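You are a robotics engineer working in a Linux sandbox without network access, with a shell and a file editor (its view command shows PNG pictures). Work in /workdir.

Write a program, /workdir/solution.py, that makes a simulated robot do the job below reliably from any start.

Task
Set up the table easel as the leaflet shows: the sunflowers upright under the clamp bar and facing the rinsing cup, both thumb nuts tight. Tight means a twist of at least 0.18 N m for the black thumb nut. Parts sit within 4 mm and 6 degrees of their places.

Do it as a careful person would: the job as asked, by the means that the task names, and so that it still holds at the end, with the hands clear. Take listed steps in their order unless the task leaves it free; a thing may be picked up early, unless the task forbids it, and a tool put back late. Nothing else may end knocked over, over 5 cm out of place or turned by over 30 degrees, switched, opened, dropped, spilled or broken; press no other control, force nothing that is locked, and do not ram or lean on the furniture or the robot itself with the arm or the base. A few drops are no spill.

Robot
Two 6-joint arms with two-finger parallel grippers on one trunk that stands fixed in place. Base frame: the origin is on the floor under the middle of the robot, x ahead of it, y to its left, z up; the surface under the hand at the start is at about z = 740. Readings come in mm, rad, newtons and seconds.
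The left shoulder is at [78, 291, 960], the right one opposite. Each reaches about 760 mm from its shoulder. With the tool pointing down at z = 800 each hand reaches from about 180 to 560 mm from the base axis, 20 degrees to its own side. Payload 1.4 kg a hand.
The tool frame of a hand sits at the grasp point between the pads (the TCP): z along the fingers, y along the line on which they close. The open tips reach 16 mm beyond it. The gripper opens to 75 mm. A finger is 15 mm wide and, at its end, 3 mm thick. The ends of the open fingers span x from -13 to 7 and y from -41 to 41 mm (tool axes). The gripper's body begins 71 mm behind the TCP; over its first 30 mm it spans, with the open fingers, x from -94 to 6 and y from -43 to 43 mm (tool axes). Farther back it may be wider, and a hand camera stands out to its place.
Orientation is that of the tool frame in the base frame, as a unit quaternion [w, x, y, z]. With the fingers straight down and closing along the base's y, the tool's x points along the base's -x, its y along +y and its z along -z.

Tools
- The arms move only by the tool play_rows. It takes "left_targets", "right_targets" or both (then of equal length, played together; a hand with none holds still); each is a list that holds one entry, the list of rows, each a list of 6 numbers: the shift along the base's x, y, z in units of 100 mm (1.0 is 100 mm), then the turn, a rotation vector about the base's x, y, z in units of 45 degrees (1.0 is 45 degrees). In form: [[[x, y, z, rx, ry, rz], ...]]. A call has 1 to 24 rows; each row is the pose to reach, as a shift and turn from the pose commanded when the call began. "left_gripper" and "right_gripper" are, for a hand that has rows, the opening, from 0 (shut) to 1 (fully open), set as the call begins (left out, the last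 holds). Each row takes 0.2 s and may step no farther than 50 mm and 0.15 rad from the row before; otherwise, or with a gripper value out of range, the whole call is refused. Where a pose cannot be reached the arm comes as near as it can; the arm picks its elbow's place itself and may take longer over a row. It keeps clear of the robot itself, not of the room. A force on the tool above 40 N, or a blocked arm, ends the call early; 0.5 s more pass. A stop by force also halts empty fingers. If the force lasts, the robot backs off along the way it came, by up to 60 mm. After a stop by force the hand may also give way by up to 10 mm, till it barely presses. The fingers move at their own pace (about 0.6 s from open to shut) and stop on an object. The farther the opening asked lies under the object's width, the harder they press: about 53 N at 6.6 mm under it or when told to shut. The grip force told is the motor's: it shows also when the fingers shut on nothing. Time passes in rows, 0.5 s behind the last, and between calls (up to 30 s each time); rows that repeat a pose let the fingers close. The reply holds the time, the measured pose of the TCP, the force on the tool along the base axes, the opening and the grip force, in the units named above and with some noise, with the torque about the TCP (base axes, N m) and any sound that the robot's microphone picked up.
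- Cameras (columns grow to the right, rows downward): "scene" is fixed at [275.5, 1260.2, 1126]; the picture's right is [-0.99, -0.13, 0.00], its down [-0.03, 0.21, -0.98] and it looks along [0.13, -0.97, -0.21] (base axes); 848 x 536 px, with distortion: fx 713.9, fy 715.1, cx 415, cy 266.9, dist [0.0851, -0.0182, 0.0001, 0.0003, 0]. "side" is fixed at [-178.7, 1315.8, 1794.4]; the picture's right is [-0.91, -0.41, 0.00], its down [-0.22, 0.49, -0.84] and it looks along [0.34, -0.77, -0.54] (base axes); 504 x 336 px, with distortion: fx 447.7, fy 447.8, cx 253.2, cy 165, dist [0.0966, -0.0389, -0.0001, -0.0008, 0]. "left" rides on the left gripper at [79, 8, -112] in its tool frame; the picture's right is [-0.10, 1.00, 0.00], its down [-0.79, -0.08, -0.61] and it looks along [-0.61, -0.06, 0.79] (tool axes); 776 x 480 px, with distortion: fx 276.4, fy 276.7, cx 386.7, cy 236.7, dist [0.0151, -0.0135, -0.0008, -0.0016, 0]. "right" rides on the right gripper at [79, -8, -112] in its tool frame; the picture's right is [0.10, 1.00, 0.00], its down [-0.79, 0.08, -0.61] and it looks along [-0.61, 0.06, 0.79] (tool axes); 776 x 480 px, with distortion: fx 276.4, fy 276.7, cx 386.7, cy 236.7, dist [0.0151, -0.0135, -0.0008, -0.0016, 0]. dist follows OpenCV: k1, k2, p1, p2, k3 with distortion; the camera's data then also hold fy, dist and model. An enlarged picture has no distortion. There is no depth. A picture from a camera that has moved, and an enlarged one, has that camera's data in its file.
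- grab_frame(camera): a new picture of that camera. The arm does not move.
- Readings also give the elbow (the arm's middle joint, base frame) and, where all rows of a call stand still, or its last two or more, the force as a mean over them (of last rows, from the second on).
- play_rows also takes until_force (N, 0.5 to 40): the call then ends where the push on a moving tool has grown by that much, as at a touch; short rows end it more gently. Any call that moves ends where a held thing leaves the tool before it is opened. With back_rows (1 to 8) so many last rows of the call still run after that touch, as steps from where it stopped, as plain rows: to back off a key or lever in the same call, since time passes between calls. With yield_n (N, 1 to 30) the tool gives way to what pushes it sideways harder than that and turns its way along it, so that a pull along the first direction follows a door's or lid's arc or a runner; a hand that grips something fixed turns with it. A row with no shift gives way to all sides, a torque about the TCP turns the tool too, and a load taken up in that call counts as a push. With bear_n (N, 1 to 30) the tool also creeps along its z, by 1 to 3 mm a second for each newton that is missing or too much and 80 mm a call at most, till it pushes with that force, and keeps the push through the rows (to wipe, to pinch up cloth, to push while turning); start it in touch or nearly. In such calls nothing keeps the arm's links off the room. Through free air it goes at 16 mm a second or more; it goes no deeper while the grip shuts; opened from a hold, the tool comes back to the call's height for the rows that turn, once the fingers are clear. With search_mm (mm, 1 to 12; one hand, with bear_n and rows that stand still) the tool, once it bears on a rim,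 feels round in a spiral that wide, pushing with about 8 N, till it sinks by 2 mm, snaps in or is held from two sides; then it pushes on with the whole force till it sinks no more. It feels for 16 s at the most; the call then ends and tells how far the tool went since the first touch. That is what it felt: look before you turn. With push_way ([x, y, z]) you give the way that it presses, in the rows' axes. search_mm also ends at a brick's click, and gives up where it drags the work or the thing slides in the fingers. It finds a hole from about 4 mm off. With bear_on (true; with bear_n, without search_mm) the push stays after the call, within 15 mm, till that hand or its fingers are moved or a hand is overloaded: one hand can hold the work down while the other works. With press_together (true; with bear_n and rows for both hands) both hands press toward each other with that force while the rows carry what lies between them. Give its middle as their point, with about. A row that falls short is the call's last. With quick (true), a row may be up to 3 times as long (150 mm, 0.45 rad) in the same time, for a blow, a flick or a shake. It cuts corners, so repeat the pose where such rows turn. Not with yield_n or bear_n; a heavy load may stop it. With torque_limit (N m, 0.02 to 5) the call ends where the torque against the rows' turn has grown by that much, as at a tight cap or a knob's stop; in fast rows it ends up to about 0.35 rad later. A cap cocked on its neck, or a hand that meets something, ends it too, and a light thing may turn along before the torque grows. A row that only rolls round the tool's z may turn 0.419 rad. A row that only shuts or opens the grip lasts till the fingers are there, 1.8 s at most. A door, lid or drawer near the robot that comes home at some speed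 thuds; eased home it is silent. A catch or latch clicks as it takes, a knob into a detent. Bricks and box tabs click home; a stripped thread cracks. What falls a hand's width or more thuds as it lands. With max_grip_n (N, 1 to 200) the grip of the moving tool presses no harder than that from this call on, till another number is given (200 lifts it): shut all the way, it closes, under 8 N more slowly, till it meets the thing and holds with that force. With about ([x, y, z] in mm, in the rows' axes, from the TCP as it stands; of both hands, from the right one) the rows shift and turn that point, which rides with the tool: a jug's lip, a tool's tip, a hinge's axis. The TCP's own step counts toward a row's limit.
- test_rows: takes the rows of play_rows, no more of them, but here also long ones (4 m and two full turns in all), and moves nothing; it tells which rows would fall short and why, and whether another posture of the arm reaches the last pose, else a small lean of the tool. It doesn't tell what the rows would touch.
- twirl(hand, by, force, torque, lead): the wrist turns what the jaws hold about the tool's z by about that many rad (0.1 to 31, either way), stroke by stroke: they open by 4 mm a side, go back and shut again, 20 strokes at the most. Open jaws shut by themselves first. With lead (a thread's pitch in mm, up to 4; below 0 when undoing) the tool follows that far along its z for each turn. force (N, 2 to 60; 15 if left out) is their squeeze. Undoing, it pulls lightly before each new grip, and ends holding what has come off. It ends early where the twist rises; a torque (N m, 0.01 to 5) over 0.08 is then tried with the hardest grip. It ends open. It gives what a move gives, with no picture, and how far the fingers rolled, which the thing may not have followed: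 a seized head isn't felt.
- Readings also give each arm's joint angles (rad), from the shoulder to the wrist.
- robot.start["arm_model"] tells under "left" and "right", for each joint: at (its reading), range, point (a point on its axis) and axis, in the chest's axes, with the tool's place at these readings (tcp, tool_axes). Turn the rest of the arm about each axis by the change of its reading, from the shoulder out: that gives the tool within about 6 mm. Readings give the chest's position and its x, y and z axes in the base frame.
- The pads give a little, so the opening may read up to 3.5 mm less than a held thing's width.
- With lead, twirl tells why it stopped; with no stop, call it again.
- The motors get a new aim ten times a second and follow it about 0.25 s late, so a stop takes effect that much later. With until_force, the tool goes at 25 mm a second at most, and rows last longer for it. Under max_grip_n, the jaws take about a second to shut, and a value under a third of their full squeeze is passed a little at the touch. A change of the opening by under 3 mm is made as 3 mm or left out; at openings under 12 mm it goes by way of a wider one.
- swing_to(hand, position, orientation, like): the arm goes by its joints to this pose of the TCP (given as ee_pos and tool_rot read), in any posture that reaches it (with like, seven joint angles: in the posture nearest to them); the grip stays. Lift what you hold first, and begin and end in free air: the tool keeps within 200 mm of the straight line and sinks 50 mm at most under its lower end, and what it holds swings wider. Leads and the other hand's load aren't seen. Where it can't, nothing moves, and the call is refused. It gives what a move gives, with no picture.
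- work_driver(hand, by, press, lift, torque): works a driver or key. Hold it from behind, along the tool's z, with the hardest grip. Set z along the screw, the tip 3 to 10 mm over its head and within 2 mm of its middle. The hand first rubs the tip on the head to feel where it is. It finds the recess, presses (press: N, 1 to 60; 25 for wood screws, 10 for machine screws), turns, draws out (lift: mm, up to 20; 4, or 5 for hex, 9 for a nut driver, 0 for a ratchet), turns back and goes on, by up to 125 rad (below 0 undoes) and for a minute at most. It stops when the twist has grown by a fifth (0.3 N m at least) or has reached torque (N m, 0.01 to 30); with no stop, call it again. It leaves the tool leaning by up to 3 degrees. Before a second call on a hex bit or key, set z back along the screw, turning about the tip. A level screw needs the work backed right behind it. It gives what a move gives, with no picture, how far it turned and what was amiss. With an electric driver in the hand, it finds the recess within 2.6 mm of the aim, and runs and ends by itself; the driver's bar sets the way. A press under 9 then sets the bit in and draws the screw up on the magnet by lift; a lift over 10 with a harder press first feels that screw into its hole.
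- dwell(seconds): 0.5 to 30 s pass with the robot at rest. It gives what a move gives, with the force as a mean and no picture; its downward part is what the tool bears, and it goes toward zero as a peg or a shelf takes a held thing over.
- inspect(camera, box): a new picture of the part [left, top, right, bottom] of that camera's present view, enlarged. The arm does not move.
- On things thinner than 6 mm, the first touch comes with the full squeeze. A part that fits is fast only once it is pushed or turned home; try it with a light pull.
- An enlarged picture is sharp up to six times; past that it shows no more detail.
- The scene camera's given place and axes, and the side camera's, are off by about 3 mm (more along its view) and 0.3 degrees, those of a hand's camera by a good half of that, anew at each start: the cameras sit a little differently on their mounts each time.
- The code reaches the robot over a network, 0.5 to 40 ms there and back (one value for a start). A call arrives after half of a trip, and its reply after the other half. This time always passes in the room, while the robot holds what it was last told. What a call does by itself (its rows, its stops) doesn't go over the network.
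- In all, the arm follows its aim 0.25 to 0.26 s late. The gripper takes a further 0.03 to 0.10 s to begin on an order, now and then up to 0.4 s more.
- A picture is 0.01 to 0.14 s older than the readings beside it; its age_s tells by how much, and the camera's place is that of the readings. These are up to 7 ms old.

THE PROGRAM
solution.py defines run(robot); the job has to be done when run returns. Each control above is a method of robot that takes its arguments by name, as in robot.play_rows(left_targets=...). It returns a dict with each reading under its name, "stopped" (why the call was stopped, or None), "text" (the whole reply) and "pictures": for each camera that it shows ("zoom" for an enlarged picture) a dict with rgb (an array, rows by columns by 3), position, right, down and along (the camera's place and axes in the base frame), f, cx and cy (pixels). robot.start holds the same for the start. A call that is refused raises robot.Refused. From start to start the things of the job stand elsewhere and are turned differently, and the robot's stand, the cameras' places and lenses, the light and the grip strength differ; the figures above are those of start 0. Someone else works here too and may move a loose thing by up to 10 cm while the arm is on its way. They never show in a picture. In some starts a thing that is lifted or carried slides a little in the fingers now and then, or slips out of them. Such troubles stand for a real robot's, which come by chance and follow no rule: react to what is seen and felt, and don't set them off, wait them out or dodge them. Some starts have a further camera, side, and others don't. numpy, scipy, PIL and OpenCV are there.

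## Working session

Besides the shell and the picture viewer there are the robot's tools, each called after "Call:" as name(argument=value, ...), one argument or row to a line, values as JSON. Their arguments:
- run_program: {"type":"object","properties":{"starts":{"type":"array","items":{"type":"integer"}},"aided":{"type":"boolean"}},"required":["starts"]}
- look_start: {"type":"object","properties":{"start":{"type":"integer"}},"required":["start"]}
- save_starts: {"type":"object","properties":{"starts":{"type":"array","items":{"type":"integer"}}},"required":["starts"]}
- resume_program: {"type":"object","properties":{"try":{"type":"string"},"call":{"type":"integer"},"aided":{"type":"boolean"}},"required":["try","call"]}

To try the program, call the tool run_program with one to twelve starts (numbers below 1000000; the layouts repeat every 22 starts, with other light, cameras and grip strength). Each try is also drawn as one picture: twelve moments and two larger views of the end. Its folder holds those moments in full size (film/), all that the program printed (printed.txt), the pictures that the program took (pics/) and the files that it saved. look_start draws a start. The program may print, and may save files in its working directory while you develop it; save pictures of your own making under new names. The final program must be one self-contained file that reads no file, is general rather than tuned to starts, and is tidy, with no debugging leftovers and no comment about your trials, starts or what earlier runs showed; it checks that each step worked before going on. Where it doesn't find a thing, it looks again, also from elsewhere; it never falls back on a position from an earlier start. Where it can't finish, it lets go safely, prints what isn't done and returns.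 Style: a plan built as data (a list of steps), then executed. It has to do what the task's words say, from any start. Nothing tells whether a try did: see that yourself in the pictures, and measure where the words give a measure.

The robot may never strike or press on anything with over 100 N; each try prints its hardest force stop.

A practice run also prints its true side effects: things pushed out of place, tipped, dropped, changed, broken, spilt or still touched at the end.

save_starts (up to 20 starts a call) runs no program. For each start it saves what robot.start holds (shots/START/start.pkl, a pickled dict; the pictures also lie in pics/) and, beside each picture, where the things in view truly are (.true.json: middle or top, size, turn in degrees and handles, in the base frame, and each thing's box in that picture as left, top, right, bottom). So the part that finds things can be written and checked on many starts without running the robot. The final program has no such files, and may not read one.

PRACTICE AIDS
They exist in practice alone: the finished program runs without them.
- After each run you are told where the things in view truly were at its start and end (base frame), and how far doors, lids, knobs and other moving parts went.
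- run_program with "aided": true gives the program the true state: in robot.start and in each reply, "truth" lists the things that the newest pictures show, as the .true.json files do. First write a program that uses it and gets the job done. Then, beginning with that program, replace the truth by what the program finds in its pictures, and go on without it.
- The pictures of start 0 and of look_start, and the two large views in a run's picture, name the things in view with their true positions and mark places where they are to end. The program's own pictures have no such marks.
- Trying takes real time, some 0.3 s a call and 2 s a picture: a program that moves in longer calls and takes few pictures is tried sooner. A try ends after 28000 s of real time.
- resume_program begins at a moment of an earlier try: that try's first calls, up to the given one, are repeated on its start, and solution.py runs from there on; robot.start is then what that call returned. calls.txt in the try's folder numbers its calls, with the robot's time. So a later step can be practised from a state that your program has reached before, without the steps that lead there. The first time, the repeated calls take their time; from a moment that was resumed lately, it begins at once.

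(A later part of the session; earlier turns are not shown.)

```bash
cd /workdir; cat src/e_space.py src/f_rig.py src/g_grasps.py
```

```text
# ---------------------------------------------------------------- room to move

CRUISE = 22.0
JOINT_COST = np.array([1.6, 1.4, 1.2, 0.9, 0.9, 0.7])


class Space:
    """What one arm, with this opening and this load, has to keep clear of.

    `load` is a list of (shape, pose in the tool's frame); `scene` maps parts to their poses.
    """

    def __init__(self, world, hand, opening, load=(), scene=None, alone=False, upright=False, trunk=True):
        self.world, self.hand, self.load, self.upright = world, hand, list(load), upright
        if scene is None:
            scene = {part: world.place(part) for part in world.present() if world.carrier(part) != hand}
        skin = hand_skin(opening)
        self.own = len(skin)
        self.points = np.vstack([skin] + [apply(local, shape.skin) for shape, local in load])
        self.spare = np.zeros(len(self.points))
        self.spare[:self.own] = np.clip(-0.07 * skin[:, 2], 0.0, 7.0)
        self.centre = (self.points.min(0) + self.points.max(0)) / 2
        self.radius = np.linalg.norm(self.points - self.centre, axis=1).max() + 40.0
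        self.bodies = [(solid, inv(T), 8.0 if part.kind == "leaflet" else 0.0)
                       for part, T in scene.items() for solid in part.shape.solids]
        self.bodies += [(solid, np.eye(4), 5.0) for solid in TRUNK + SURROUNDINGS if trunk]
        self.other = None if alone else world.balls(OTHER[hand])

    def hand_clearance(self, T):
        """The least gap (mm, 40 at most) between the hand or its load and the things around, for an array of poses."""
        P, centre = apply(T, self.points), apply(T, self.centre[None])[:, 0]
        gaps = np.minimum((P[..., 2] - self.spare).min(1) - TABLE, 40.0)
        for solid, back, extra in self.bodies:
            near = solid.distance(apply(back, centre)) < self.radius
            if near.any():
                distances = solid.distance(apply(back, P[near])) - self.spare - extra
                gaps[near] = np.minimum(gaps[near], distances.min(1))
        return gaps

    def clearance(self, q):
        """The same for the whole arm, for an array of postures."""
        T = self.world.tool(self.hand, q)
        P = apply(T, self.points)
        balls, radii = self.world.balls(self.hand, q, palm=False)
        gaps = np.minimum(self.hand_clearance(T), (balls[..., 2] - radii).min(1) - 8.0 - TABLE)
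        for solid, back, extra in self.bodies:
            gaps = np.minimum(gaps, (solid.distance(apply(back, balls[:, 3:])) - radii[3:]).min(1) - 6.0 - extra)
        gaps = np.minimum(gaps, self.gap_to_balls(P[:, :self.own:3], balls[:, :5], radii[:5]) + 5.0)
        if self.load:
            gaps = np.minimum(gaps, self.gap_to_balls(P[:, self.own::2], balls[:, :12], radii[:12]))
        if self.other is not None:
            gaps = np.minimum(gaps, self.gap_to_other(q))
        if self.upright:
            gaps[(T @ self.load[0][1])[:, 2, 2] < math.cos(14 * DEG)] = -1.0
        return gaps

    def gap_to_other(self, q):
        centres, sizes = self.other
        balls, radii = self.world.balls(self.hand, q, palm=False)
        links = (np.linalg.norm(balls[:, :, None] - centres, axis=-1) - radii[:, None] - sizes).min((1, 2))
        return np.minimum(links, self.gap_to_balls(apply(self.world.tool(self.hand, q), self.points[::2]), centres[None], sizes)) - 8.0

    @staticmethod
    def gap_to_balls(P, centres, radii):
        squares = (P * P).sum(-1)[..., None] - 2 * P @ centres.swapaxes(1, 2) + (centres * centres).sum(-1)[:, None]
        return (np.sqrt(np.maximum(squares.min(1), 0.0)) - radii).min(1)

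    def route(self, start, goal):
        """Postures that lead from start to goal by free straight stretches in joint space, or None."""
        ends = np.array([start, goal])
        tight = np.minimum(self.clearance(ends), CRUISE) - 2.0

        def free(a, b):
            q = np.linspace(a, b, int(np.linalg.norm((b - a) * JOINT_COST) / 0.07) + 3)
            away = np.linalg.norm((q[:, None] - ends) * JOINT_COST, axis=-1)
            need = np.minimum((tight + 35.0 * away).min(1), CRUISE - 2.0)
            return all((self.clearance(q[k::3]) >= need[k::3]).all() for k in range(3))

        if free(start, goal):
            return [start, goal]
        rng = np.random.default_rng(0)
        for count in (60, 300):
            nodes = np.vstack([ends, self.waypoints(ends, count, rng)])
            cost = np.linalg.norm((nodes[:, None] - nodes) * JOINT_COST, axis=-1) + 0.25
            cost[0, 1] = cost[1, 0] = 0.0
            checked = set()
            for _ in range(count):
                before = dijkstra(cost, indices=0, return_predecessors=True)[1]
                if before[1] < 0:
                    break
                way = [1]
                for _ in nodes:
                    way += [before[way[-1]]] if way[-1] else []
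                for a, b in zip(way, way[1:]):
                    if (a, b) not in checked and not free(nodes[a], nodes[b]):
                        cost[a, b] = cost[b, a] = 0.0
                        break
                    checked.add((a, b))
                else:
                    return list(nodes[way[::-1]])
        return None

    def waypoints(self, ends, count, rng):
        A, B = forward(self.hand, ends)
        poses = [shifted(T, d) for T in (A, B) for h in (0, 50, 110, 180)
                 for d in (h * EZ + 1e-3, h * EZ - 90 * unit((T[:3, 3] - arm_base(self.hand)) * (1, 1, 0) + 1e-6),
                           h * EZ - 70 * T[:3, 2])]
        q = [inverse(self.hand, np.array(poses))]
        s = rng.random((count, 1))
        middle = ends[0] + s * (ends[1] - ends[0])
        if not self.upright:
            q.append(middle + rng.normal(0, 0.55, (count, 6)) * rng.random((count, 1)) + (0, -0.3, 0, 0, 0, 0))
        poses = [pose(between(A, B, t)[:3, 3] + rng.normal((-30, 0, 70), 70), between(A, B, rng.random())[:3, :3])
                 for t in s[:, 0]]
        q = np.vstack(q + [inverse(self.hand, np.array(poses))])
        q = q[slack(q) > 0.03]
        gaps = np.concatenate([self.clearance(part) for part in np.array_split(q, len(q) // 40 + 1)]) if len(q) else q[:, 0]
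        return q[gaps >= CRUISE]
# ---------------------------------------------------------------- moving and looking

ROW_SHIFT, ROW_TURN, ROWS = 49.0, 0.147, 24
FRICTION = np.array([0.2, 0.75, 0.65, 0.55, 0.5, 0.4]) * DEG
FLEX = 0.08
STIFFNESS = np.array([70.0, 70.0, 60.0, 18.0, 22.0, 14.0]) * 1000


class Setback(Exception):
    """Something did not work out."""


class Drive:
    """Keeps, for one arm, the commanded pose and how far each joint trails its command."""

    def __init__(self, hand, q):
        self.hand, self.aim = hand, forward(hand, q)
        self.way, self.wanted = np.zeros(6), q
        self.lead = np.column_stack([np.zeros(6), FRICTION])
        self.spread = np.array([np.diag([0.5 * DEG, 0.2 * DEG]) ** 2] * 6)

    def command(self, path, way):
        """The commanded poses that drag the joints along a path, and the ways in which they last move."""
        commands, last = [], path[0].copy()
        way = way.copy()
        for q in path[1:]:
            moving = np.abs(q - last) > 0.02 * DEG
            way[moving], last[moving] = np.sign(q - last)[moving], q[moving]
            commands.append(q + self.lead[:, 0] + way * self.lead[:, 1])
        return forward(self.hand, np.array(commands)), way

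    def learn(self, before, q):
        trail, travel = inverse(self.hand, self.aim) - q, min(np.linalg.norm(q - before), 1.0)
        for k in np.flatnonzero(self.way):
            self.spread[k] += np.diag([0.3 * DEG, 0.1 * DEG]) ** 2 * (travel + 0.03)
            h = np.array([1.0, self.way[k]])
            gain = self.spread[k] @ h / (h @ self.spread[k] @ h + (0.18 * DEG) ** 2)
            self.lead[k] += gain * (trail[k] - h @ self.lead[k])
            self.spread[k] -= np.outer(gain, h @ self.spread[k])
        self.lead[:, 1] = np.clip(self.lead[:, 1], 0.5 * FRICTION, 2.0 * FRICTION)

    def reset(self, q):
        """After a stop the command is only known to lie near the arm."""
        self.aim, self.way = forward(self.hand, q), np.zeros(6)
        self.lead[:, 0] = 0.0
        self.spread[:, 0, 0] += (0.7 * DEG) ** 2


class Rig:
    def __init__(self, robot, world):
        self.robot, self.world, self.reply = robot, world, robot.start
        self.drives = {hand: Drive(hand, world.q[hand]) for hand in SIDE}

    def read(self, reply):
        self.reply = reply
        for hand in SIDE:
            q = joints_of(hand, reply[hand + "_joint angles"])
            points, axes, T = chain(hand, q)
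            J = np.cross(axes, T[:3, 3] - points).T
            self.world.moved(hand, q + J.T @ np.linalg.solve(J @ J.T + 4000 * np.eye(3), reply[hand + "_ee_pos"] - T[:3, 3]))
            self.world.opening[hand] = reply[hand + "_width"]
        return reply.get("stopped")

    def play(self, hand, poses, opening=None, **options):
        """Send commanded poses as rows; tells why the robot stopped early, if it did."""
        drive, steps = self.drives[hand], []
        for A, B in zip([drive.aim, *poses], poses):
            d, r = gap(A, B)
            n = int(max(np.linalg.norm(d) / ROW_SHIFT, np.linalg.norm(r) / ROW_TURN)) + 1
            steps += [between(A, B, k / n) for k in range(1, n + 1)]
        self.world.flexed(hand, np.zeros(6))
        if opening is not None:
            options[hand + "_gripper"] = float(np.clip(opening / 75.0, 0.0, 1.0))
        for first in range(0, len(steps), ROWS):
            rows = [np.r_[d / 100, r / (45 * DEG)].tolist() for d, r in (gap(drive.aim, T) for T in steps[first:first + ROWS])]
            stopped = self.read(self.robot.play_rows(**{hand + "_targets": [rows]}, **options))
            drive.aim = steps[first:first + ROWS][-1]
            if stopped:
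                drive.reset(self.world.q[hand])
                return stopped
        return None

    def follow(self, hand, postures, pace=1.0, **options):
        """Move through the postures, at a share of the top speed and gently at both ends."""
        drive, before = self.drives[hand], self.world.q[hand]
        corners = [before, *postures]
        fine = np.vstack([before] + [np.linspace(a, b, int(np.abs(b - a).max() / 0.02) + 2)[1:]
                                     for a, b in zip(corners, corners[1:])])
        T = forward(hand, fine)
        turns = np.arccos(np.clip(((T[1:, :3, :3] * T[:-1, :3, :3]).sum((1, 2)) - 1) / 2, -1, 1))
        shifts = np.linalg.norm(np.diff(T[:, :3, 3], axis=0), axis=1)
        length = np.r_[0.0, np.cumsum(np.maximum(shifts / 42.0, turns / 0.125) + 1e-9)] / pace
        count = int(length[-1] + 1.9) if length[-1] > 0.3 else 1
        speeds = np.minimum(np.minimum(np.arange(count) + 1.0, count - np.arange(count) - 0.4) / 2, 1.0)
        times = np.r_[0.0, np.cumsum(speeds)] / speeds.sum() * length[-1]
        path = np.column_stack([np.interp(times, length, column) for column in fine.T])
        poses, drive.way = drive.command(path, drive.way)
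        stopped = self.play(hand, poses, **options)
        if not stopped:
            drive.learn(before, self.world.q[hand])
        return stopped

    def slide(self, hand, *targets, pace=0.6, **options):
        """Move the tool on straight lines through true poses."""
        poses = []
        for A, B in zip([self.world.tool(hand), *targets], targets):
            d, r = gap(A, B)
            n = int(max(np.linalg.norm(d) / 12.0, np.linalg.norm(r) / 0.06)) + 1
            poses += [between(A, B, k / n) for k in range(1, n + 1)]
        return self.follow(hand, self.world.joints(hand, np.array(poses)), pace, **options)

    def settle(self, hand, T, point, shift=0.4, turn=0.4, tries=5):
        """Bring the tool to a pose so that a point fixed to it is within `shift` mm sideways; tells how far off it is."""
        for attempt in range(tries + 1):
            now = self.world.tool(hand)
            miss = apply(now @ inv(T), point) - point
            off = max(np.linalg.norm(miss * (1, 1, 0.4)), np.linalg.norm(gap(now, T)[1]) / DEG * shift / turn)
            if off < shift or attempt == tries or self.slide(hand, T, pace=0.3):
                return off

    def bear(self, hand, poses, point, force, **options):
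        """Move through true poses in touch with something, pushing at a point with a force besides."""
        drive, q = self.drives[hand], self.world.q[hand]
        points, axes, _ = chain(hand, q)
        strain = np.cross(axes, point - points) @ force / STIFFNESS
        path = np.vstack([q, self.world.joints(hand, np.array(poses)) + strain])
        commands, drive.way = drive.command(path, drive.way)
        stopped = self.play(hand, commands, **options)
        self.world.flexed(hand, FLEX * (self.world.q[hand] - path[-1]))
        return stopped

    def grip(self, hand, opening, rows=1, **options):
        return self.play(hand, [self.drives[hand].aim] * rows, opening, **options)

    def picture(self, camera, box=None):
        if box is None:
            picture = self.robot.grab_frame(camera=camera)["pictures"][camera]
        else:
            picture = self.robot.inspect(camera=camera, box=box)["pictures"]["zoom"]
        return View(picture)
# ---------------------------------------------------------------- grasps and seats

PAD = np.array([-1.0, 0.0, 8.0])
Grasps = namedtuple("Grasps", "poses widths worth")
Seat = namedtuple("Seat", "pose mouths bases")


def turns_of(count):
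    return np.array([pose(R=rot(EZ * 2 * math.pi * k / count)) for k in range(count)])


SYMMETRY = {kind: turns_of(dict(post=2, head=2, cup=24, nut=24).get(kind, 1)) for kind in SHAPES}


def grasp_pose(point, closing, down, lean):
    along = rot(closing * lean) @ down
    return pose(point, np.column_stack([np.cross(closing, along), closing, along])) @ pose(-PAD)


def build_grasps(kind):
    """Tool poses in a part's frame, as an array [grasp, symmetry], with their widths and how good they are."""
    found = []

    def add(point, closing, down, leans, width, worth, lift=True, sides=(1, -1)):
        for lean in np.array(leans) * DEG:
            rise = -down * 8.0 * (abs(math.cos(lean)) + abs(math.sin(lean))) * lift
            for side in sides:
                found.append((grasp_pose(point + rise, side * closing, down, side * lean), width, worth - 0.3 * lean ** 2))

    leans = (-52, -46, -38, -28, -15, 0, 15, 28, 38, 46, 52)
    if kind == "post":
        for z in (45, 80, 105, 135, 170, 205):
            add(np.array([0, -4.5, z]), EX, EY, (-30, -20, -10, 0, 10, 20, 35, 48), 26 if z < SHOULDER else 18, -abs(z - 90) / 200)
    elif kind == "nut":
        add(3.0 * EZ, EY, -EZ, leans, 28, 0.0, sides=(1,))
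    elif kind == "cup":
        add(24.0 * EZ, EY, -EZ, leans, 48, 0.0, sides=(1,))
        add(32.0 * EZ, EY, -EZ, (46, 52, 58, 64), 48, -0.2, sides=(1,))
    elif kind == "canvas":
        for x in (-30, -15, 0, 15, 30):
            add(np.array([x, 0, 118.0]), EY, -EZ, (-52, -46, -38, -28, -20, -10, 0, 10, 20, 28, 38, 46, 52), 15, -abs(x) / 200, lift=False)
        for x, z, some in ((83, 118, (15, 28, 40, 52, 62, 72, 82, 92)), (83, 85, (62, 72, 82, 92))):
            for s in (1, -1):
                add(np.array([s * x, 0.0, z]), EY, -EZ, s * np.array(some), 15, -0.2, lift=False)
    else:
        middle, width, floor, spots, arm = dict(foot=(0, 44, 21, (0, 30, 60, 95), 90), ledge=(-11, 50, 4, (0, 30, 86, 96), 250),
                                                clamp=(-12, 52, 3, (0, 25, 50, 70), 200), head=(0, 24, 2.5, (0, 30, 72), 200))[kind]
        for x in sorted({sign * spot for spot in spots for sign in (1, -1)}):
            add(np.array([x, middle, floor]), EY, -EZ, leans, width, -abs(x) / arm, sides=(1,) if kind == "head" else (1, -1))
    poses, widths, worth = (np.array(column) for column in zip(*found))
    return Grasps(SYMMETRY[kind] @ poses[:, None], widths, worth)


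GRASPS = {kind: build_grasps(kind) for kind in ("foot", "post", "ledge", "canvas", "clamp", "head", "nut", "cup")}


def build_seats():
    """Where each part belongs in the foot's frame, what it rests on, and the openings on its way down.

    An opening is given by the part's height above its place as it gets there, and by the play (mm) that it has.
    """
    base, posts = BEAM_TOP - MORTISE, ("post1", "post2")
    canvas, top, tip = base + SHOULDER + 26 - LEDGE_GROOVE, base + POST_TOP, base + STUD_TOP
    rows = dict(post1=((-POST_X, 0, base), [(BEAM_TOP, 0.5)], ("foot",)),
                post2=((POST_X, 0, base), [(BEAM_TOP, 0.5)], ("foot",)),
                ledge=((0, 0, base + SHOULDER), [(tip, 2.5), (top, 0.5)], posts),
                canvas=((0, GROOVE_Y, canvas), [(canvas + LEDGE_GROOVE, 0.7)], ("ledge",)),
                clamp=((0, 0, canvas + 130 - CLAMP_GROOVE), [(tip, 2.5), (top, 0.5), (canvas + 130, None)], posts),
                head=((0, 0, top), [(tip, 0.6)], posts),
                nut1=((-POST_X, 0, top + 14), [(tip, 0.5)], posts[:1]),
                nut2=((POST_X, 0, top + 14), [(tip, 0.5)], posts[1:]),
                cup=((0, RECESS_Y, PLATE_TOP - RECESS), [(PLATE_TOP, 0.7)], ("foot",)))
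    return {name: Seat(pose(place), [(z - place[2], play) for z, play in mouths], bases)
            for name, (place, mouths, bases) in rows.items()}


SEATS = build_seats()
```

```bash
cd /workdir; cat src/h_plan.py src/i_sight.py
```

```text
# ---------------------------------------------------------------- choosing grasps and places

Hold = namedtuple("Hold", "hand index tool width tilt score")
LIFT, HOVER, GAPE, NONE = 40.0, 14.0, 20.0, -np.inf
STROKE = 7
RELAY_COST = 2.2


def backoff(T, distance):
    """Tool poses drawn back from a grasp, along the fingers and upward."""
    B, closing = T.copy(), T[..., :3, 1]
    B[..., :3, 3] += distance * unit(0.6 * (EZ - closing * closing[..., 2:]) - T[..., :3, 2])
    return B


def ease(room):
    """A score for a posture's distance from the arm's limits."""
    return np.where(room > 0.025, np.log(np.clip(room / 0.3, 0.02, 1.0)), NONE)


def roominess(gaps):
    return np.where(gaps > 1.5, 0.6 * np.log(np.clip(gaps / 5.5, 0.02, 1.0)), NONE)


def over_stroke(scores, count=STROKE):
    """For each turn of a round grasp: the worst score on a clockwise stroke from there."""
    return np.min([np.roll(scores, k, axis=-1) for k in range(count)], axis=0)


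def rocked(T, tools, tilt):
    """Grasps that meet a standing part at a slant, and the same once the part has been tipped to suit them."""
    pads, R = apply(tools.reshape(-1, 4, 4), PAD[None])[:, 0], rot(T[:3, 0] * tilt)
    first = pose(R=R) @ tools.reshape(-1, 4, 4)
    first[:, :3, 3] += pads - pads @ R.T
    return first.reshape(tools.shape), turned(np.eye(4), T[:3, 0] * tilt, T[:3, 3]) @ tools


class FloorPlan:
    """The table from above: for each point, how far it is from the nearest thing and from the known rim."""

    CELL, CORNER, SIZE = 4.0, np.array([100.0, -800.0]), (400, 230)

    def __init__(self, scene, rim):
        free, table = np.ones(self.SIZE, np.uint8), np.zeros(self.SIZE, np.uint8)
        for part, T in scene.items():
            for solid in part.shape.solids:
                cv2.fillConvexPoly(free, cv2.convexHull(self.cells(apply(T, solid.corners))), 0)
        cv2.fillConvexPoly(table, cv2.convexHull(self.cells(rim)), 1)
        self.free = cv2.distanceTransform(free, cv2.DIST_L2, 5) * self.CELL
        self.outside = cv2.distanceTransform(1 - table, cv2.DIST_L2, 5) * self.CELL

    def cells(self, P):
        return np.clip(np.rint((P[..., :2] - self.CORNER) / self.CELL), 0, np.array(self.SIZE[::-1]) - 1).astype(np.int32)

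    def room(self, shape, poses, overhang=0.0):
        """The gap around a part for an array of poses; negative where it may not be on the table."""
        i, j = np.moveaxis(self.cells(apply(poses, shape.skin[::1 + len(shape.skin) // 400])), -1, 0)
        return np.where(self.outside[j, i].max(1) > overhang, -1.0, self.free[j, i].min(1))


class Planner:
    def __init__(self, world):
        self.world, self.rim = world, None
        self.fits = {name: self.fitting_grasps(name) for name in SEATS}

    def scene(self, *without):
        """The poses of all that stands on the table, but for these parts and what sits on them."""
        world = self.world
        return {part: world.place(part) for part in world.present()
                if not world.carrier(part) and part not in without and part.parent not in without}

    def assembled(self, site, name):
        """The easel at a site, as it stands before the named part goes on."""
        parts, names = self.world.parts, list(SEATS)
        return {parts["foot"]: site, **{parts[n]: site @ SEATS[n].pose for n in names[:names.index(name)]}}

    def fitting_grasps(self, name):
        """Which grasps leave the hand clear of the easel as the part goes on."""
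        part, seat, site = self.world.parts[name], SEATS[name], flat_pose(0, 0, 0)
        grasps, scene = GRASPS[part.kind], self.assembled(site, name)
        gaps = np.zeros(grasps.poses.shape[:2])
        for width in np.unique(grasps.widths):
            tools = (site @ seat.pose @ grasps.poses[grasps.widths == width]).reshape(-1, 4, 4)
            space = Space(self.world, "left", width + GAPE / 2, scene=scene, alone=True, trunk=False)
            gaps[grasps.widths == width] = space.hand_clearance(tools).reshape(-1, gaps.shape[1])
        return gaps > 1.5

    def holds(self, hand, part, T, scene, rise=LIFT, among=True, tilt=0.0, gape=GAPE):
        """Scores [grasp, symmetry] for taking hold of a part at T and raising it, or for the reverse."""
        grasps = GRASPS[part.kind]
        tools, gripped = rocked(T, T @ grasps.poses, tilt)
        stages = [tools, backoff(tools, 25.0), backoff(tools, 55.0), shifted(gripped, rise / 2 * EZ), shifted(gripped, rise * EZ)]
        q = self.world.joints(hand, np.array(stages))
        scores = np.where(among, ease(slack(q).min(0)), NONE)
        for width in np.unique(grasps.widths):
            gaps = np.full(scores.shape, 40.0)
            around = Space(self.world, hand, min(width + gape, 75.0), scene={**scene, part: T}, alone=True)
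            lifting = Space(self.world, hand, width, scene=scene, alone=True)
            for postures, space in zip(q, [around] * 3 + [lifting] * 2):
                left = (scores > NONE) & (gaps > 1.5) & (grasps.widths == width)[:, None]
                if left.any():
                    gaps[left] = np.minimum(gaps[left], space.clearance(postures[left]))
            scores = scores + roominess(gaps)
        return scores

    def seat_scores(self, hand, part, site, scene):
        """Scores [grasp, symmetry] for putting the part in its place."""
        seat = SEATS[part.name]
        scores = self.holds(hand, part, site @ seat.pose, scene, seat.mouths[0][0] + HOVER, self.fits[part.name], gape=GAPE * 0.7)
        return (over_stroke(scores) if part.kind == "nut" else scores) + GRASPS[part.kind].worth[:, None]

    def best_hold(self, part, T, scene, uses):
        """The best way to pick a part up, given for each hand what each grasp is good for."""
        grasps, best = GRASPS[part.kind], None
        for tilt in (0, 7, -7, 13, -13, 19, -19, 25, -25) if part.kind == "canvas" else (0,):
            for hand, use in uses.items():
                use = use - abs(tilt) / 9
                if use.max() > (best.score if best else NONE):
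                    scores = self.holds(hand, part, T, scene, among=(use > NONE)[:, None], tilt=tilt * DEG) + use[:, None]
                    g, k = np.unravel_index(scores.argmax(), scores.shape)
                    if scores[g, k] > (best.score if best else NONE):
                        best = Hold(hand, g, grasps.poses[g, k], grasps.widths[g], tilt * DEG, scores[g, k])
        return best

    def transfer(self, part, site, scene):
        """How to pick a part up, and where on the table to put it first (None: it goes straight to its place)."""
        T = self.world.place(part)
        uses = {hand: self.seat_scores(hand, part, site, scene).max(1) for hand in SIDE}
        ideal = max(use.max() for use in uses.values()) - RELAY_COST
        hold = self.best_hold(part, T, scene, uses)
        if ideal > (hold.score if hold else NONE) and not (hold and part.kind == "canvas"):
            first, spot = self.relay(part, T, scene, uses)
            if first and first.score > (hold.score if hold else NONE):
                return first, spot
        return hold, None

    def spots(self, part, rest, scene):
        """Free poses on the table for a part that lies as in `rest`, and a score for the room around each."""
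        turns = range(0, 360, 20) if len(SYMMETRY[part.kind]) < 24 else (0,)
        middle = apply(rest, part.shape.middle)[:2]
        lowest = apply(rest, part.shape.corners)[:, 2].min()
        poses = np.array([flat_pose(x, y, a * DEG) for x in range(300, 600, 30) for y in range(-420, 421, 30) for a in turns])
        poses = poses @ shifted(rest, -np.r_[middle, lowest])
        room = FloorPlan(scene, self.rim).room(part.shape, poses, overhang=12.0)
        return poses[room > 18], np.log(np.minimum(room[room > 18] / 70, 1.0))

    def relay(self, part, T, scene, uses):
        """A hold and a spot on the table from which the part can go on to its place."""
        grasps = GRASPS[part.kind]
        picks = {hand: self.holds(hand, part, T, scene).max(1) + grasps.worth for hand in SIDE}
        spots, guess = self.spots(part, T, scene)
        for scores in (picks, uses):
            legs = [np.full(len(spots), NONE)]
            for hand, score in scores.items():
                for g in np.argsort(-score)[:min(12, (score > NONE).sum())]:
                    legs.append(ease(slack(self.world.joints(hand, spots[:, None] @ grasps.poses[g]))).max(1) + score[g])
            guess = guess + np.max(legs, axis=0)
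        for k in np.argsort(-guess)[:min(12, (guess > NONE).sum())]:
            onward = self.best_hold(part, spots[k], scene, uses)
            first = onward and self.best_hold(part, T, scene, {
                hand: self.holds(hand, part, spots[k], scene, among=(picks[hand] > NONE)[:, None]).max(1) + grasps.worth
                for hand in SIDE})
            if first:
                return first._replace(score=min(first.score, onward.score) - RELAY_COST), spots[k]
        return None, None

    # Where the foot should stand

    def rough_ratings(self, sites, names):
        """[step, site]: how well the arms reach each step's place, going by their joints alone."""
        world, ratings = self.world, []
        for k, name in enumerate(names):
            part, seat = world.parts[name], SEATS[name]
            grasps, best = GRASPS[part.kind], np.full(len(sites), NONE)
            for hand in SIDE:
                T = world.place(part)
                direct = np.max([ease(slack(world.joints(hand, rocked(T, T @ grasps.poses, tilt * DEG)[0]))).max(1) - abs(tilt) / 9
                                 for tilt in ((0, 13, -13, 25, -25) if part.kind == "canvas" else (0,))], axis=0)
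                direct = np.maximum(direct, -7.0 if part.kind == "canvas" else -RELAY_COST) + grasps.worth
                for g in np.flatnonzero(self.fits[name].any(1)):
                    tools = sites[:, None] @ seat.pose @ grasps.poses[g, self.fits[name][g] | (part.kind == "nut")]
                    room = np.minimum(slack(inverse(hand, tools)), slack(inverse(hand, shifted(tools, (seat.mouths[0][0] + HOVER) * EZ))))
                    wrist = tools[..., :3, 3] - 200 * tools[..., :3, 2]
                    scores = np.where((wrist[..., 0] < 240) & (wrist[..., 2] < 930), NONE, ease(room - 0.03))
                    best = np.maximum(best, (over_stroke(scores, STROKE + 1) if part.kind == "nut" else scores).max(1) + direct[g])
            ratings.append(best)
        return np.array(ratings)

    def rating(self, site, names):
        """The same for one site, with all that is in the way."""
        ratings = []
        for name in names:
            part, easel = self.world.parts[name], self.assembled(site, name)
            hold = self.transfer(part, site, {**self.scene(part, *easel), **easel})[0]
            ratings.append(hold.score if hold else NONE)
        return np.array(ratings)

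    @staticmethod
    def total(ratings, names):
        """One figure for the steps' ratings. The next step counts most, and after the posts the foot can move again."""
        weights = np.array([0.25 if "post" in names[0] and "post" not in name else 1.0 for name in names])
        return np.maximum(ratings.T, -12.0 - 40.0 * 0.4 ** np.arange(len(names))) @ weights

    def better_site(self, names):
        """A hold on the foot and the poses to take it through, if the coming steps are easier elsewhere."""
        world, foot = self.world, self.world.parts["foot"]
        here, scene = world.place(foot), self.scene(foot)
        sites = np.array([flat_pose(x, y, a * DEG) for x in range(350, 600, 25) for y in range(-250, 251, 25) for a in range(0, 360, 15)])
        room = FloorPlan(scene, self.rim).room(foot.shape, sites, overhang=25.0)
        sites, room = sites[room > 14], room[room > 14]
        guess = self.total(self.rough_ratings(sites, names), names) + 1.2 * np.log(np.minimum(room / 70, 1.0))
        standard, best, tried = self.total(self.rating(here, names), names) + 1.5, None, 0
        for _ in range(25):
            if not len(guess) or guess.max() < standard or tried == 3:
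                break
            site = sites[guess.argmax()]
            guess[(np.abs(sites[:, :2, 3] - site[:2, 3]).max(1) < 30) & (sites[:, :2, 0] @ site[:2, 0] > 0.95)] = NONE
            move = self.foot_move(here, site, scene)
            if move:
                tried, score = tried + 1, self.total(self.rating(site, names), names)
                if score > standard:
                    standard, best = score + 0.5, move
        return best

    def foot_move(self, here, site, scene):
        """Slide the foot where the way is free; while it is bare it may be lifted over what lies between."""
        world, foot = self.world, self.world.parts["foot"]
        grasps = GRASPS["foot"]
        riders = {part: world.place(part) for part in world.present() if part.parent is foot}
        shift, turn, best = site[:3, 3] - here[:3, 3], wrap(yaw_of(site) - yaw_of(here)), None
        for rise in (0.0,) if riders else (0.0, 42.0):
            plan = FloorPlan({p: T for p, T in scene.items() if apply(T, p.shape.corners)[:, 2].max() > TABLE + rise - 14}, self.rim)
            for angle in (turn, turn - math.copysign(2 * math.pi, turn)):
                way = np.array([shifted(turned(here, s * angle * EZ, here[:3, 3]), s * shift) for s in np.linspace(0, 1, 13)])
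                if abs(angle) > 4.0 or plan.room(foot.shape, way[1:], overhang=45.0).min() < 8:
                    continue
                way = np.concatenate([[here], shifted(way, rise * EZ), [site]])
                for hand in SIDE:
                    q = world.joints(hand, way[:, None] @ grasps.poses[:, 0])
                    steady = (np.abs(np.diff(q[1:-1], axis=0)).max((0, 2)) < 0.7) & ((grasps.worth > -0.6) | (rise == 0))
                    scores = np.where(steady, ease(slack(q).min(0)) + grasps.worth, NONE) - rise / 60
                    among = (scores > (best[0].score if best else NONE))[:, None]
                    scores += self.holds(hand, foot, here, {**scene, **riders}, 1.0, among)[:, 0]
                    moved = {part: site @ part.local for part in riders}
                    scores += self.holds(hand, foot, site, {**scene, **moved}, 1.0, (scores > NONE)[:, None])[:, 0]
                    space = Space(world, hand, grasps.widths[0], scene=scene, alone=True)
                    for g in np.argsort(-scores)[:4]:
                        if scores[g] > (best[0].score if best else NONE) and space.clearance(q[:, g]).min() > 6:
                            best = Hold(hand, g, grasps.poses[g, 0], grasps.widths[g], 0.0, scores[g]), way
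        return best
# ---------------------------------------------------------------- keeping an eye on the parts

def around(point, radius):
    return np.asarray(point) + radius * np.vstack([np.eye(3), -np.eye(3)])


def aimed(eyes, target):
    """Camera poses [eye, roll] that show the target above the fingers."""
    along = unit(target - eyes)
    right = unit(np.cross(along, EZ) + 1e-6)
    C = np.tile(np.eye(4), (len(eyes), 1, 1))
    C[:, :3] = np.stack([right, np.cross(along, right), along, eyes], -1)
    rolls = [pose(R=rot(EZ * roll) @ rot(EY * pan) @ rot(-EX * dip))
             for roll in np.arange(12) * math.pi / 6 for pan, dip in ((0, 0.25), (0, 0.5), (0.5, 0.25), (-0.5, 0.25))]
    return C[:, None] @ np.array(rolls)


class Eyes:
    def __init__(self, rig):
        self.rig, self.world = rig, rig.world
        self.fixed = [camera for camera in ("scene", "side") if camera in self.world.lens]

    def preview(self, camera, points, parts, q=None):
        """The box to enlarge around the points, and the edges of the parts that it should show."""
        world, lens = self.world, self.world.lens[camera]
        C = world.camera(camera) if q is None else world.tool(camera, q) @ world.mount[camera]
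        box = lens.box(apply(inv(C), points))
        if box is None:
            return None, []
        view, screens = lens.enlarged(box), world.screens(camera, q)
        return box, [Edges(view, C, part.shape, world.place(part), besides(screens, part)) for part in parts]

    def watch(self, parts, cameras, points=None):
        """Look at the parts and refine their poses; returns those that should have shown and did not."""
        world, views = self.world, []
        if points is None:
            points = np.vstack([around(apply(world.place(p), p.shape.middle), p.shape.radius + 25) for p in parts])
        best = {}
        for camera in cameras:
            box, edges = self.preview(camera, points, parts)
            if any(len(e) >= 14 for e in edges):
                views.append((self.rig.picture(camera, box), camera))
                for name, fit in world.see(*views[-1]).items():
                    best[name] = max(best.get(name, 0.0), fit.found)
        return [part for part in parts if best.get(part.name, 1.0) < SEEN and not self.search(part, views)]

    def search(self, part, views):
        """Look for a part in these pictures a little way from where it was expected."""
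        world, P = self.world, self.world.P.copy()
        for size in (4.0, 10.0):
            if isinstance(part.parent, str):
                world.loosen(part, doubt((size, 0.5, size), (1, 1.5 * size, 1)), world.tool(part.parent) @ pose(PAD))
            else:
                middle = pose(apply(world.place(part), part.shape.middle))
                world.loosen(part, doubt(size, size / 2) if part.parent else doubt((size, size, 0), (0, 0, size / 2)), middle)
            fits = [world.fit(view, camera, part)[1] for view, camera in views]
            ranks = [fit.support * (fit.found > 0.7) if fit else 0.0 for fit in fits]
            if max(ranks) > 5:
                for k in np.argsort(ranks)[::-1]:
                    world.see(*views[k], [part])
                return True
            world.P = P.copy()
        return False

    def information(self, camera, points, held, bases, q=None):
        """What a picture would tell of the held part's pose against the bases', about the middle of the points."""
        doubts, edges = [], self.preview(camera, points, [held] + bases, q)[1]
        for group in (slice(0, 1), slice(1, None)):
            H = np.diag(doubt(10.0, 10.0) ** -2)
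            for part, e in list(zip([held] + bases, edges))[group]:
                lever = apply(self.world.place(part), part.shape.middle) - points.mean(0)
                G = np.hstack([e.gradient[:, :3], e.gradient[:, 3:] + np.cross(lever, e.gradient[:, :3])])
                H = H + G.T @ (G * (e.share / e.noise ** 2)[:, None])
            doubts.append(np.linalg.inv(H))
        return np.linalg.inv(sum(doubts) + np.diag(doubt(0.1, 0.05) ** 2))

    def viewpoints(self, hand, target, distances, heights, keep_clear=()):
        """Postures, the easiest for each place, in which a hand's camera faces a target."""
        world = self.world
        eyes = np.array([target + d * np.array([math.cos(a) * math.cos(e), math.sin(a) * math.cos(e), math.sin(e)])
                         for d in distances for e in np.array(heights) * DEG for a in np.arange(18) * math.pi / 9])
        q = world.joints(hand, aimed(eyes, target) @ inv(world.mount[hand]))
        scores = np.minimum(slack(q), 0.25) - 0.02 * np.linalg.norm((q - world.q[hand]) * JOINT_COST, axis=-1)
        q = q[np.arange(len(q))[:, None], np.argsort(-scores, axis=1)[:, :3]].reshape(-1, 6)
        space = Space(world, hand, world.opening[hand])
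        covers = [space.other] + [world.balls(OTHER[hand], posture) for posture in keep_clear]
        space.other = tuple(np.concatenate(column) for column in zip(*covers))
        good = slack(q) > 0.08
        if good.any():
            good[good] = space.clearance(q[good]) > 28
        good = good.reshape(-1, 3)
        return q.reshape(-1, 3, 6)[good.any(1), good.argmax(1)[good.any(1)]]

    def best_viewpoints(self, hand, points, held, bases, keep_clear):
        """Postures for the free hand from which it sees best how the held part stands to the bases."""
        q = self.viewpoints(hand, points.mean(0), (230, 330), (0, 20, 45), keep_clear)
        known = sum(self.information(camera, points, held, bases) for camera in self.fixed + [OTHER[hand]]) / 2
        weights = np.array([1.0, 1.0, 0.3, 600.0, 600.0, 0.0 if held.kind in ("nut", "cup") else 3000.0])
        q = q[::1 + len(q) // 40]
        errors = [np.diag(np.linalg.inv(known + self.information(hand, points, held, bases, posture))) @ weights for posture in q]
        return q[np.argsort(errors)[:3]]
```

```bash
cd /workdir; cat src/j_hands.py
```

```text
# ---------------------------------------------------------------- handling the parts

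GRIP = dict(cup=18.0, canvas=30.0)
PARKED = {hand: inverse(hand, pose((205, 500 * s, 975), tool_axes(0.95 * s, 0.25))) for hand, s in SIDE.items()}


class Hands:
    def __init__(self, rig, eyes, planner):
        self.rig, self.eyes, self.planner, self.world = rig, eyes, planner, rig.world
        self.foot, self.grips = self.world.parts["foot"], {}

    def space(self, hand, opening=0.0):
        world = self.world
        load = [part for part in world.present() if world.carrier(part) == hand]
        return Space(world, hand, max(opening, world.opening[hand]), upright=any(part.kind == "cup" for part in load),
                     load=[(part.shape, inv(world.tool(hand)) @ world.place(part)) for part in load])

    def check(self, hand, stopped):
        """Raise if the held part is gone or the move was cut short."""
        part = self.world.held(hand)
        if part and self.world.opening[hand] < self.grips[hand].width - 6:
            self.lose(part)
            raise Setback(f"the {part.kind} slipped out of the fingers")
        if stopped:
            raise Setback(f"the {hand} arm stopped: {stopped}")

    def lose(self, part):
        for other in self.world.present():
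            if other.parent is part:
                self.lose(other)
        part.parent = part.local = None
        part.fitted = False

    def confirm(self, parts, cameras, points=None):
        missing = self.eyes.watch(parts, cameras, points)
        if missing:
            raise Setback(f"the {missing[0].kind} is not where it was expected")

    # Through free air

    def travel(self, hand, q, opening=None, then=()):
        """Go to a posture; the other arm first gets out of its way, and of the postures that follow."""
        space = self.space(hand, opening or 0.0)
        way = space.route(self.world.q[hand], q) if space.gap_to_other(np.array([q, *then])).min() > 25 else None
        if way is None and not np.allclose(self.world.q[OTHER[hand]], PARKED[OTHER[hand]], atol=0.1):
            self.park(OTHER[hand])
            way = self.space(hand, opening or 0.0).route(self.world.q[hand], q)
        self.go(hand, way, opening)

    def go(self, hand, way, opening=None):
        if way is None:
            raise Setback(f"the {hand} arm has no free way")
        for q in way[1:]:
            self.check(hand, self.rig.follow(hand, [q], 0.7 if self.world.held(hand) else 1.0, opening=opening))

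    def park(self, hand):
        self.go(hand, self.space(hand).route(self.world.q[hand], PARKED[hand]))

    def slide(self, hand, *targets, **options):
        self.check(hand, self.rig.slide(hand, *targets, **options))

    # Taking and letting go

    def pads(self, hand):
        return self.world.tool(hand) @ pose(PAD)

    def grasp(self, part, hold):
        """Go to a part, looking at it on the way, and shut the fingers on it."""
        world, hand, before = self.world, hold.hand, self.world.place(part)

        def aim(distance):
            T = world.place(part)
            if np.linalg.norm(apply(T, part.shape.corners) - apply(before, part.shape.corners), axis=1).max() > 18:
                raise Setback(f"the {part.kind} has moved")
            return backoff(rocked(T, T @ hold.tool, hold.tilt)[0], distance)

        opening = min(hold.width + (GAPE + 40 * abs(hold.tilt) if part.parent is None else 0.7 * GAPE), 75.0)
        self.travel(hand, world.joints(hand, aim(55.0)), opening, then=[world.joints(hand, aim(0.0))])
        self.confirm([part], [hand, "scene"])
        self.slide(hand, aim(20.0))
        self.confirm([part], [hand], around(apply(aim(0.0), PAD), 90))
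        self.slide(hand, aim(10.0), aim(1.5), pace=0.3)
        self.rig.settle(hand, aim(0.0), apply(aim(0.0), PAD), 1.2, 1.2, 3)
        if hold.tilt:
            T = world.place(part)
            self.rig.bear(hand, [between(aim(0.0), rocked(T, T @ hold.tool, hold.tilt)[1], s) for s in np.linspace(0.1, 1, 10)],
                          T[:3, 3], np.zeros(3), opening=0.0, max_grip_n=6.0)
            part.local = turned(T, T[:3, 0] * hold.tilt, T[:3, 3])
            world.loosen(part, doubt(3.0, 4.0))
        self.shut(part, hold)

    def shut(self, part, hold):
        world, hand = self.world, hold.hand
        self.rig.grip(hand, 0.0, max_grip_n=GRIP.get(part.kind, 200.0))
        if not -5.0 < world.opening[hand] - hold.width < 2.5:
            self.rig.grip(hand, min(hold.width + GAPE, 75.0))
            self.withdraw(hand)
            raise Setback(f"the fingers did not get hold of the {part.kind}")
        self.grips[hand], part.fitted = hold, False
        world.attach(part, hand)
        world.loosen(part, doubt((0.7, 2.0, 0.7), (1.5, 1.0, 1.5)), self.pads(hand))
        world.assume(part, hand, inv(hold.tool), self.pads(hand), doubt((30, 0.3, 30), (0.4, 30, 0.3)))

    def review(self, hand, cameras, size, points=None, others=()):
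        """Look how the held part sits; it may have slid between the pads by about `size` mm or degrees."""
        part = self.world.held(hand)
        self.world.loosen(part, doubt((size, 0.05, size), (0.1, size, 0.1)), self.pads(hand))
        self.confirm([part, *others], cameras, points)

    def pick(self, part, hold):
        self.grasp(part, hold)
        up = self.world.place(part)[:3, 2] if hold.tilt else EZ
        T = self.world.tool(hold.hand)
        self.slide(hold.hand, shifted(T, 18 * up), shifted(T, 18 * up + (LIFT - 18) * EZ), pace=0.3)
        self.review(hold.hand, [hold.hand, "scene"], 2.0)

    def release(self, hand, parent):
        """Ease the push, open the fingers and draw back."""
        world, part = self.world, self.world.held(hand)
        self.rig.bear(hand, [world.tool(hand)], world.tool(hand)[:3, 3], np.zeros(3))
        self.rig.grip(hand, min(self.grips[hand].width + 0.7 * GAPE, 75.0))
        world.attach(part, parent)
        world.loosen(part, doubt(1.0, 1.0))
        self.withdraw(hand)
        return part

    def withdraw(self, hand):
        T = self.world.tool(hand)
        ways = [backoff(T, 55.0), shifted(T, -55 * T[:3, 2]), shifted(T, 55 * EZ), backoff(T, 28.0), shifted(T, -28 * T[:3, 2])]
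        q = self.world.joints(hand, np.array([[between(T, B, s) for s in (0.15, 0.3, 0.6, 1.0)] for B in ways]))
        gaps = self.space(hand).clearance(q.reshape(-1, 6)).reshape(len(ways), -1)
        scores = np.minimum(gaps.min(1), 4.0) + 0.1 * np.minimum(gaps[:, -1], 20.0) + 100 * np.minimum(slack(q).min(1), 0.0)
        self.slide(hand, ways[np.argmax(scores - 0.1 * np.arange(len(ways)))], pace=0.35)

    def orient(self, hand, scores):
        """Give the held part the one of its equivalent frames that scores best where it is going."""
        part, hold = self.world.held(hand), self.grips[hand]
        if scores[hold.index].max() == NONE:
            raise Setback(f"the {part.kind} cannot be taken to its place as it is held")
        tool = GRASPS[part.kind].poses[hold.index, scores[hold.index].argmax()]
        self.world.relabel(part, hold.tool @ inv(tool))
        self.grips[hand] = hold._replace(tool=tool)

    def put_down(self, hand, spot):
        """Set the held part on the table."""
        world, part = self.world, self.world.held(hand)
        only = (np.arange(len(GRASPS[part.kind].worth)) == self.grips[hand].index)[:, None]
        self.orient(hand, self.planner.holds(hand, part, spot, self.planner.scene(), among=only))
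        self.travel(hand, world.joints(hand, shifted(spot, LIFT * EZ) @ inv(part.local)), then=[world.joints(hand, spot @ inv(part.local))])
        self.review(hand, [hand, "scene"], 3.0)
        self.slide(hand, shifted(spot, 7 * EZ) @ inv(part.local), pace=0.4)
        self.rig.settle(hand, shifted(spot, 5 * EZ) @ inv(part.local), spot[:3, 3], 1.5, 0.8, 2)
        self.touch_down(hand, spot)
        self.let_stand(hand, spot)

    def touch_down(self, hand, spot):
        part = self.world.held(hand)
        for _ in range(10):
            height = self.world.place(part)[2, 3] - spot[2, 3]
            self.check(hand, self.rig.bear(hand, [shifted(spot, (height - k) * EZ) @ inv(part.local) for k in (1.5, 3.0)],
                                           spot[:3, 3], -1.0 * EZ * (height < 2)))
            now = self.world.place(part)[2, 3] - spot[2, 3]
            if now < -4 or now < 1.5 and height - now < 1.0:
                break

    def let_stand(self, hand, spot):
        """Let go of a part that stands on the table as `spot` does, and look where it is."""
        world, part = self.world, self.release(hand, None)
        T, middle = world.place(part), pose(apply(world.place(part), part.shape.middle))
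        level = turned(spot, rotvec(T[:3, :3] @ spot[:3, :3].T) * EZ, spot[:3, 3])
        level[:2, 3] += (middle[:3, 3] - apply(level, part.shape.middle))[:2]
        world.put(part, None, level, np.zeros(6))
        world.loosen(part, doubt((3, 3, 0.05), (0.02, 0.02, 2)), middle)
        self.confirm([part], [hand, "scene"])

    def move_foot(self, hold, way):
        world, hand = self.world, hold.hand
        self.travel(hand, world.joints(hand, backoff(way[0] @ hold.tool, 55.0)), then=world.joints(hand, way @ hold.tool))
        self.grasp(self.foot, hold)
        lifted = way[1, 2, 3] > TABLE + 1
        targets = [shifted(T, (2.0 if k < len(way) - 2 or not lifted else 8.0) * EZ) @ inv(self.foot.local) for k, T in enumerate(way[1:])]
        self.slide(hand, *targets, pace=0.35)
        if lifted:
            self.review(hand, [hand, "scene"], 3.0)
        self.touch_down(hand, way[-1])
        self.let_stand(hand, way[-1])

    # Fitting a part

    def seat(self, part, height=0.0):
        """The pose that a part should have at a height above its place, going by what it rests on."""
        world, seat, site = self.world, SEATS[part.name], self.world.place(self.foot)
        T = site @ shifted(seat.pose, height * EZ)
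        if seat.bases == ("foot",):
            return T
        moves = [world.place(world.parts[name]) @ inv(site @ SEATS[name].pose) for name in seat.bases]
        if len(moves) == 1:
            return moves[0] @ T
        a, b = (apply(move @ T, x * EX) for move, x in zip(moves, (-POST_X, POST_X)))
        return pose((a + b) / 2, rot(EZ * np.cross(T[:3, 0], unit(b - a))[2]) @ T[:3, :3])

    def height(self, part):
        return (inv(self.seat(part)) @ self.world.place(part))[2, 3]

    def misfit(self, part, height=None):
        """How far (mm) and how askew (degrees) a part is from the line to its place, or from one height on it."""
        D = inv(self.seat(part, self.height(part) if height is None else height)) @ self.world.place(part)
        turn = math.acos(min(D[2, 2], 1.0)) if part.kind in ("nut", "cup") else np.linalg.norm(rotvec(D[:3, :3]))
        return np.linalg.norm(D[:3, 3]), turn / DEG

    def aim(self, part, height, sideways=(0, 0), yaw=0.0):
        return self.seat(part, height) @ pose((*sideways, 0), rot(EZ * yaw)) @ inv(part.local)

    def focus(self, part, height):
        """Points around the spot where a part meets what it goes on."""
        half = np.clip(part.shape.hi[0] + 25, 50, 110)
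        return apply(self.seat(part, height), [(x, y, z) for x in (-half, half) for y in (-40, 40) for z in (-55, 60)])

    def bases(self, part):
        return [self.world.parts[name] for name in SEATS[part.name].bases]

    def examine(self, hand, part, size):
        """Look from all sides how the held part stands to its place; either may have moved by about `size`."""
        self.world.loosen(self.foot, doubt((size, size, 0.05), (0.1 * size, 0.1 * size, size / 2)))
        self.review(hand, self.eyes.fixed[:1] + [OTHER[hand], hand] + self.eyes.fixed[1:], size,
                    self.focus(part, self.height(part)), self.bases(part))

    def bring(self, hand):
        """Carry the held part over its place, with the other hand's camera set to watch."""
        world, part = self.world, self.world.held(hand)
        self.orient(hand, self.planner.seat_scores(hand, part, world.place(self.foot), self.planner.scene()))
        top = SEATS[part.name].mouths[0][0]
        down = world.joints(hand, np.array([self.aim(part, top + HOVER), self.aim(part, top / 2), self.aim(part, 0.0)]))
        if slack(down).min() < 0:
            raise Setback(f"the {part.kind} cannot be taken to its place as it is held")
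        higher = [q for q in world.joints(hand, np.array([self.aim(part, top + h) for h in (32, 24)])) if slack(q) > 0.02]
        self.travel(hand, (higher + [down[0]])[0], then=down)
        self.station(OTHER[hand], part, down)
        self.examine(hand, part, 3.0)

    def station(self, hand, part, keep_clear):
        points = self.focus(part, SEATS[part.name].mouths[0][0] - 10)
        for q in self.eyes.best_viewpoints(hand, points, part, self.bases(part), keep_clear):
            way = self.space(hand).route(self.world.q[hand], q)
            if way:
                return self.go(hand, way)

    def align(self, hand, part, mouth, play):
        """Stop just above an opening and set the part over it."""
        if self.height(part) > mouth + 7:
            self.slide(hand, self.aim(part, mouth + 7), pace=0.3)
        self.examine(hand, part, 0.7)
        self.rig.settle(hand, self.aim(part, mouth + 3.5), self.seat(part, mouth + 3.5)[:3, 3], play * 1.3, 0.5, 4)
        self.check(hand, None)

    def sink(self, hand, part, end, step):
        """Lower the part to a height, working it round where it catches; tells whether it got there."""
        stalls = 0
        for _ in range(60):
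            height = self.height(part)
            if height < end + 0.7 or stalls and end == 0 and height < 2.5:
                return True
            if stalls == 7:
                break
            goal = height - (2.5 if stalls else np.clip(height - end, 2.5, step))
            if stalls:
                angles, radius = np.arange(8) * math.pi / 4 * (-1) ** stalls, min(1.2 + 0.6 * stalls, 3.2)
                poses = [self.aim(part, goal, (radius * math.cos(a), radius * math.sin(a)), 0.4 * radius * DEG * math.sin(1.5 * a))
                         for a in angles]
            else:
                poses = [self.aim(part, h) for h in np.linspace(height, goal, 3)[1:-1]]
            self.check(hand, self.rig.bear(hand, poses + [self.aim(part, goal)], self.seat(part, height)[:3, 3], -min(stalls, 4) * EZ))
            stalls = stalls + 1 if height - self.height(part) < 0.3 * (height - goal) else 0
            if stalls in (3, 5):
                self.examine(hand, part, 1.5)
        return False

    def insert(self, hand):
        part = self.world.held(hand)
        for mouth, play in SEATS[part.name].mouths:
            if self.height(part) > mouth - 4:
                if play:
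                    self.align(hand, part, mouth, play)
                if not (self.sink(hand, part, mouth + 3, 10.0) and self.sink(hand, part, max(mouth - 5, 0), 2.5)):
                    raise Setback(f"the {part.kind} does not go in")
        if not self.sink(hand, part, 0, 10.0):
            raise Setback(f"the {part.kind} does not go all the way down")
        for force in (2.0, 5.0):
            self.check(hand, self.rig.bear(hand, [self.aim(part, self.height(part) - 2)] * 2, self.seat(part)[:3, 3], -force * EZ))

    def inspect(self, part, cameras):
        """Look whether a part that has been let go of sits in its place."""
        self.world.loosen(self.foot, doubt((1.5, 1.5, 0.05), (0.05, 0.05, 1.0)))
        self.confirm([self.foot, part], cameras, self.focus(part, 0.0))
        shift, turn = self.misfit(part, 0.0)
        part.fitted = shift < 2.5 and turn < 3.0
        if not part.fitted:
            raise Setback(f"the {part.kind} sits {shift:.0f} mm and {turn:.0f} degrees off its place")
```

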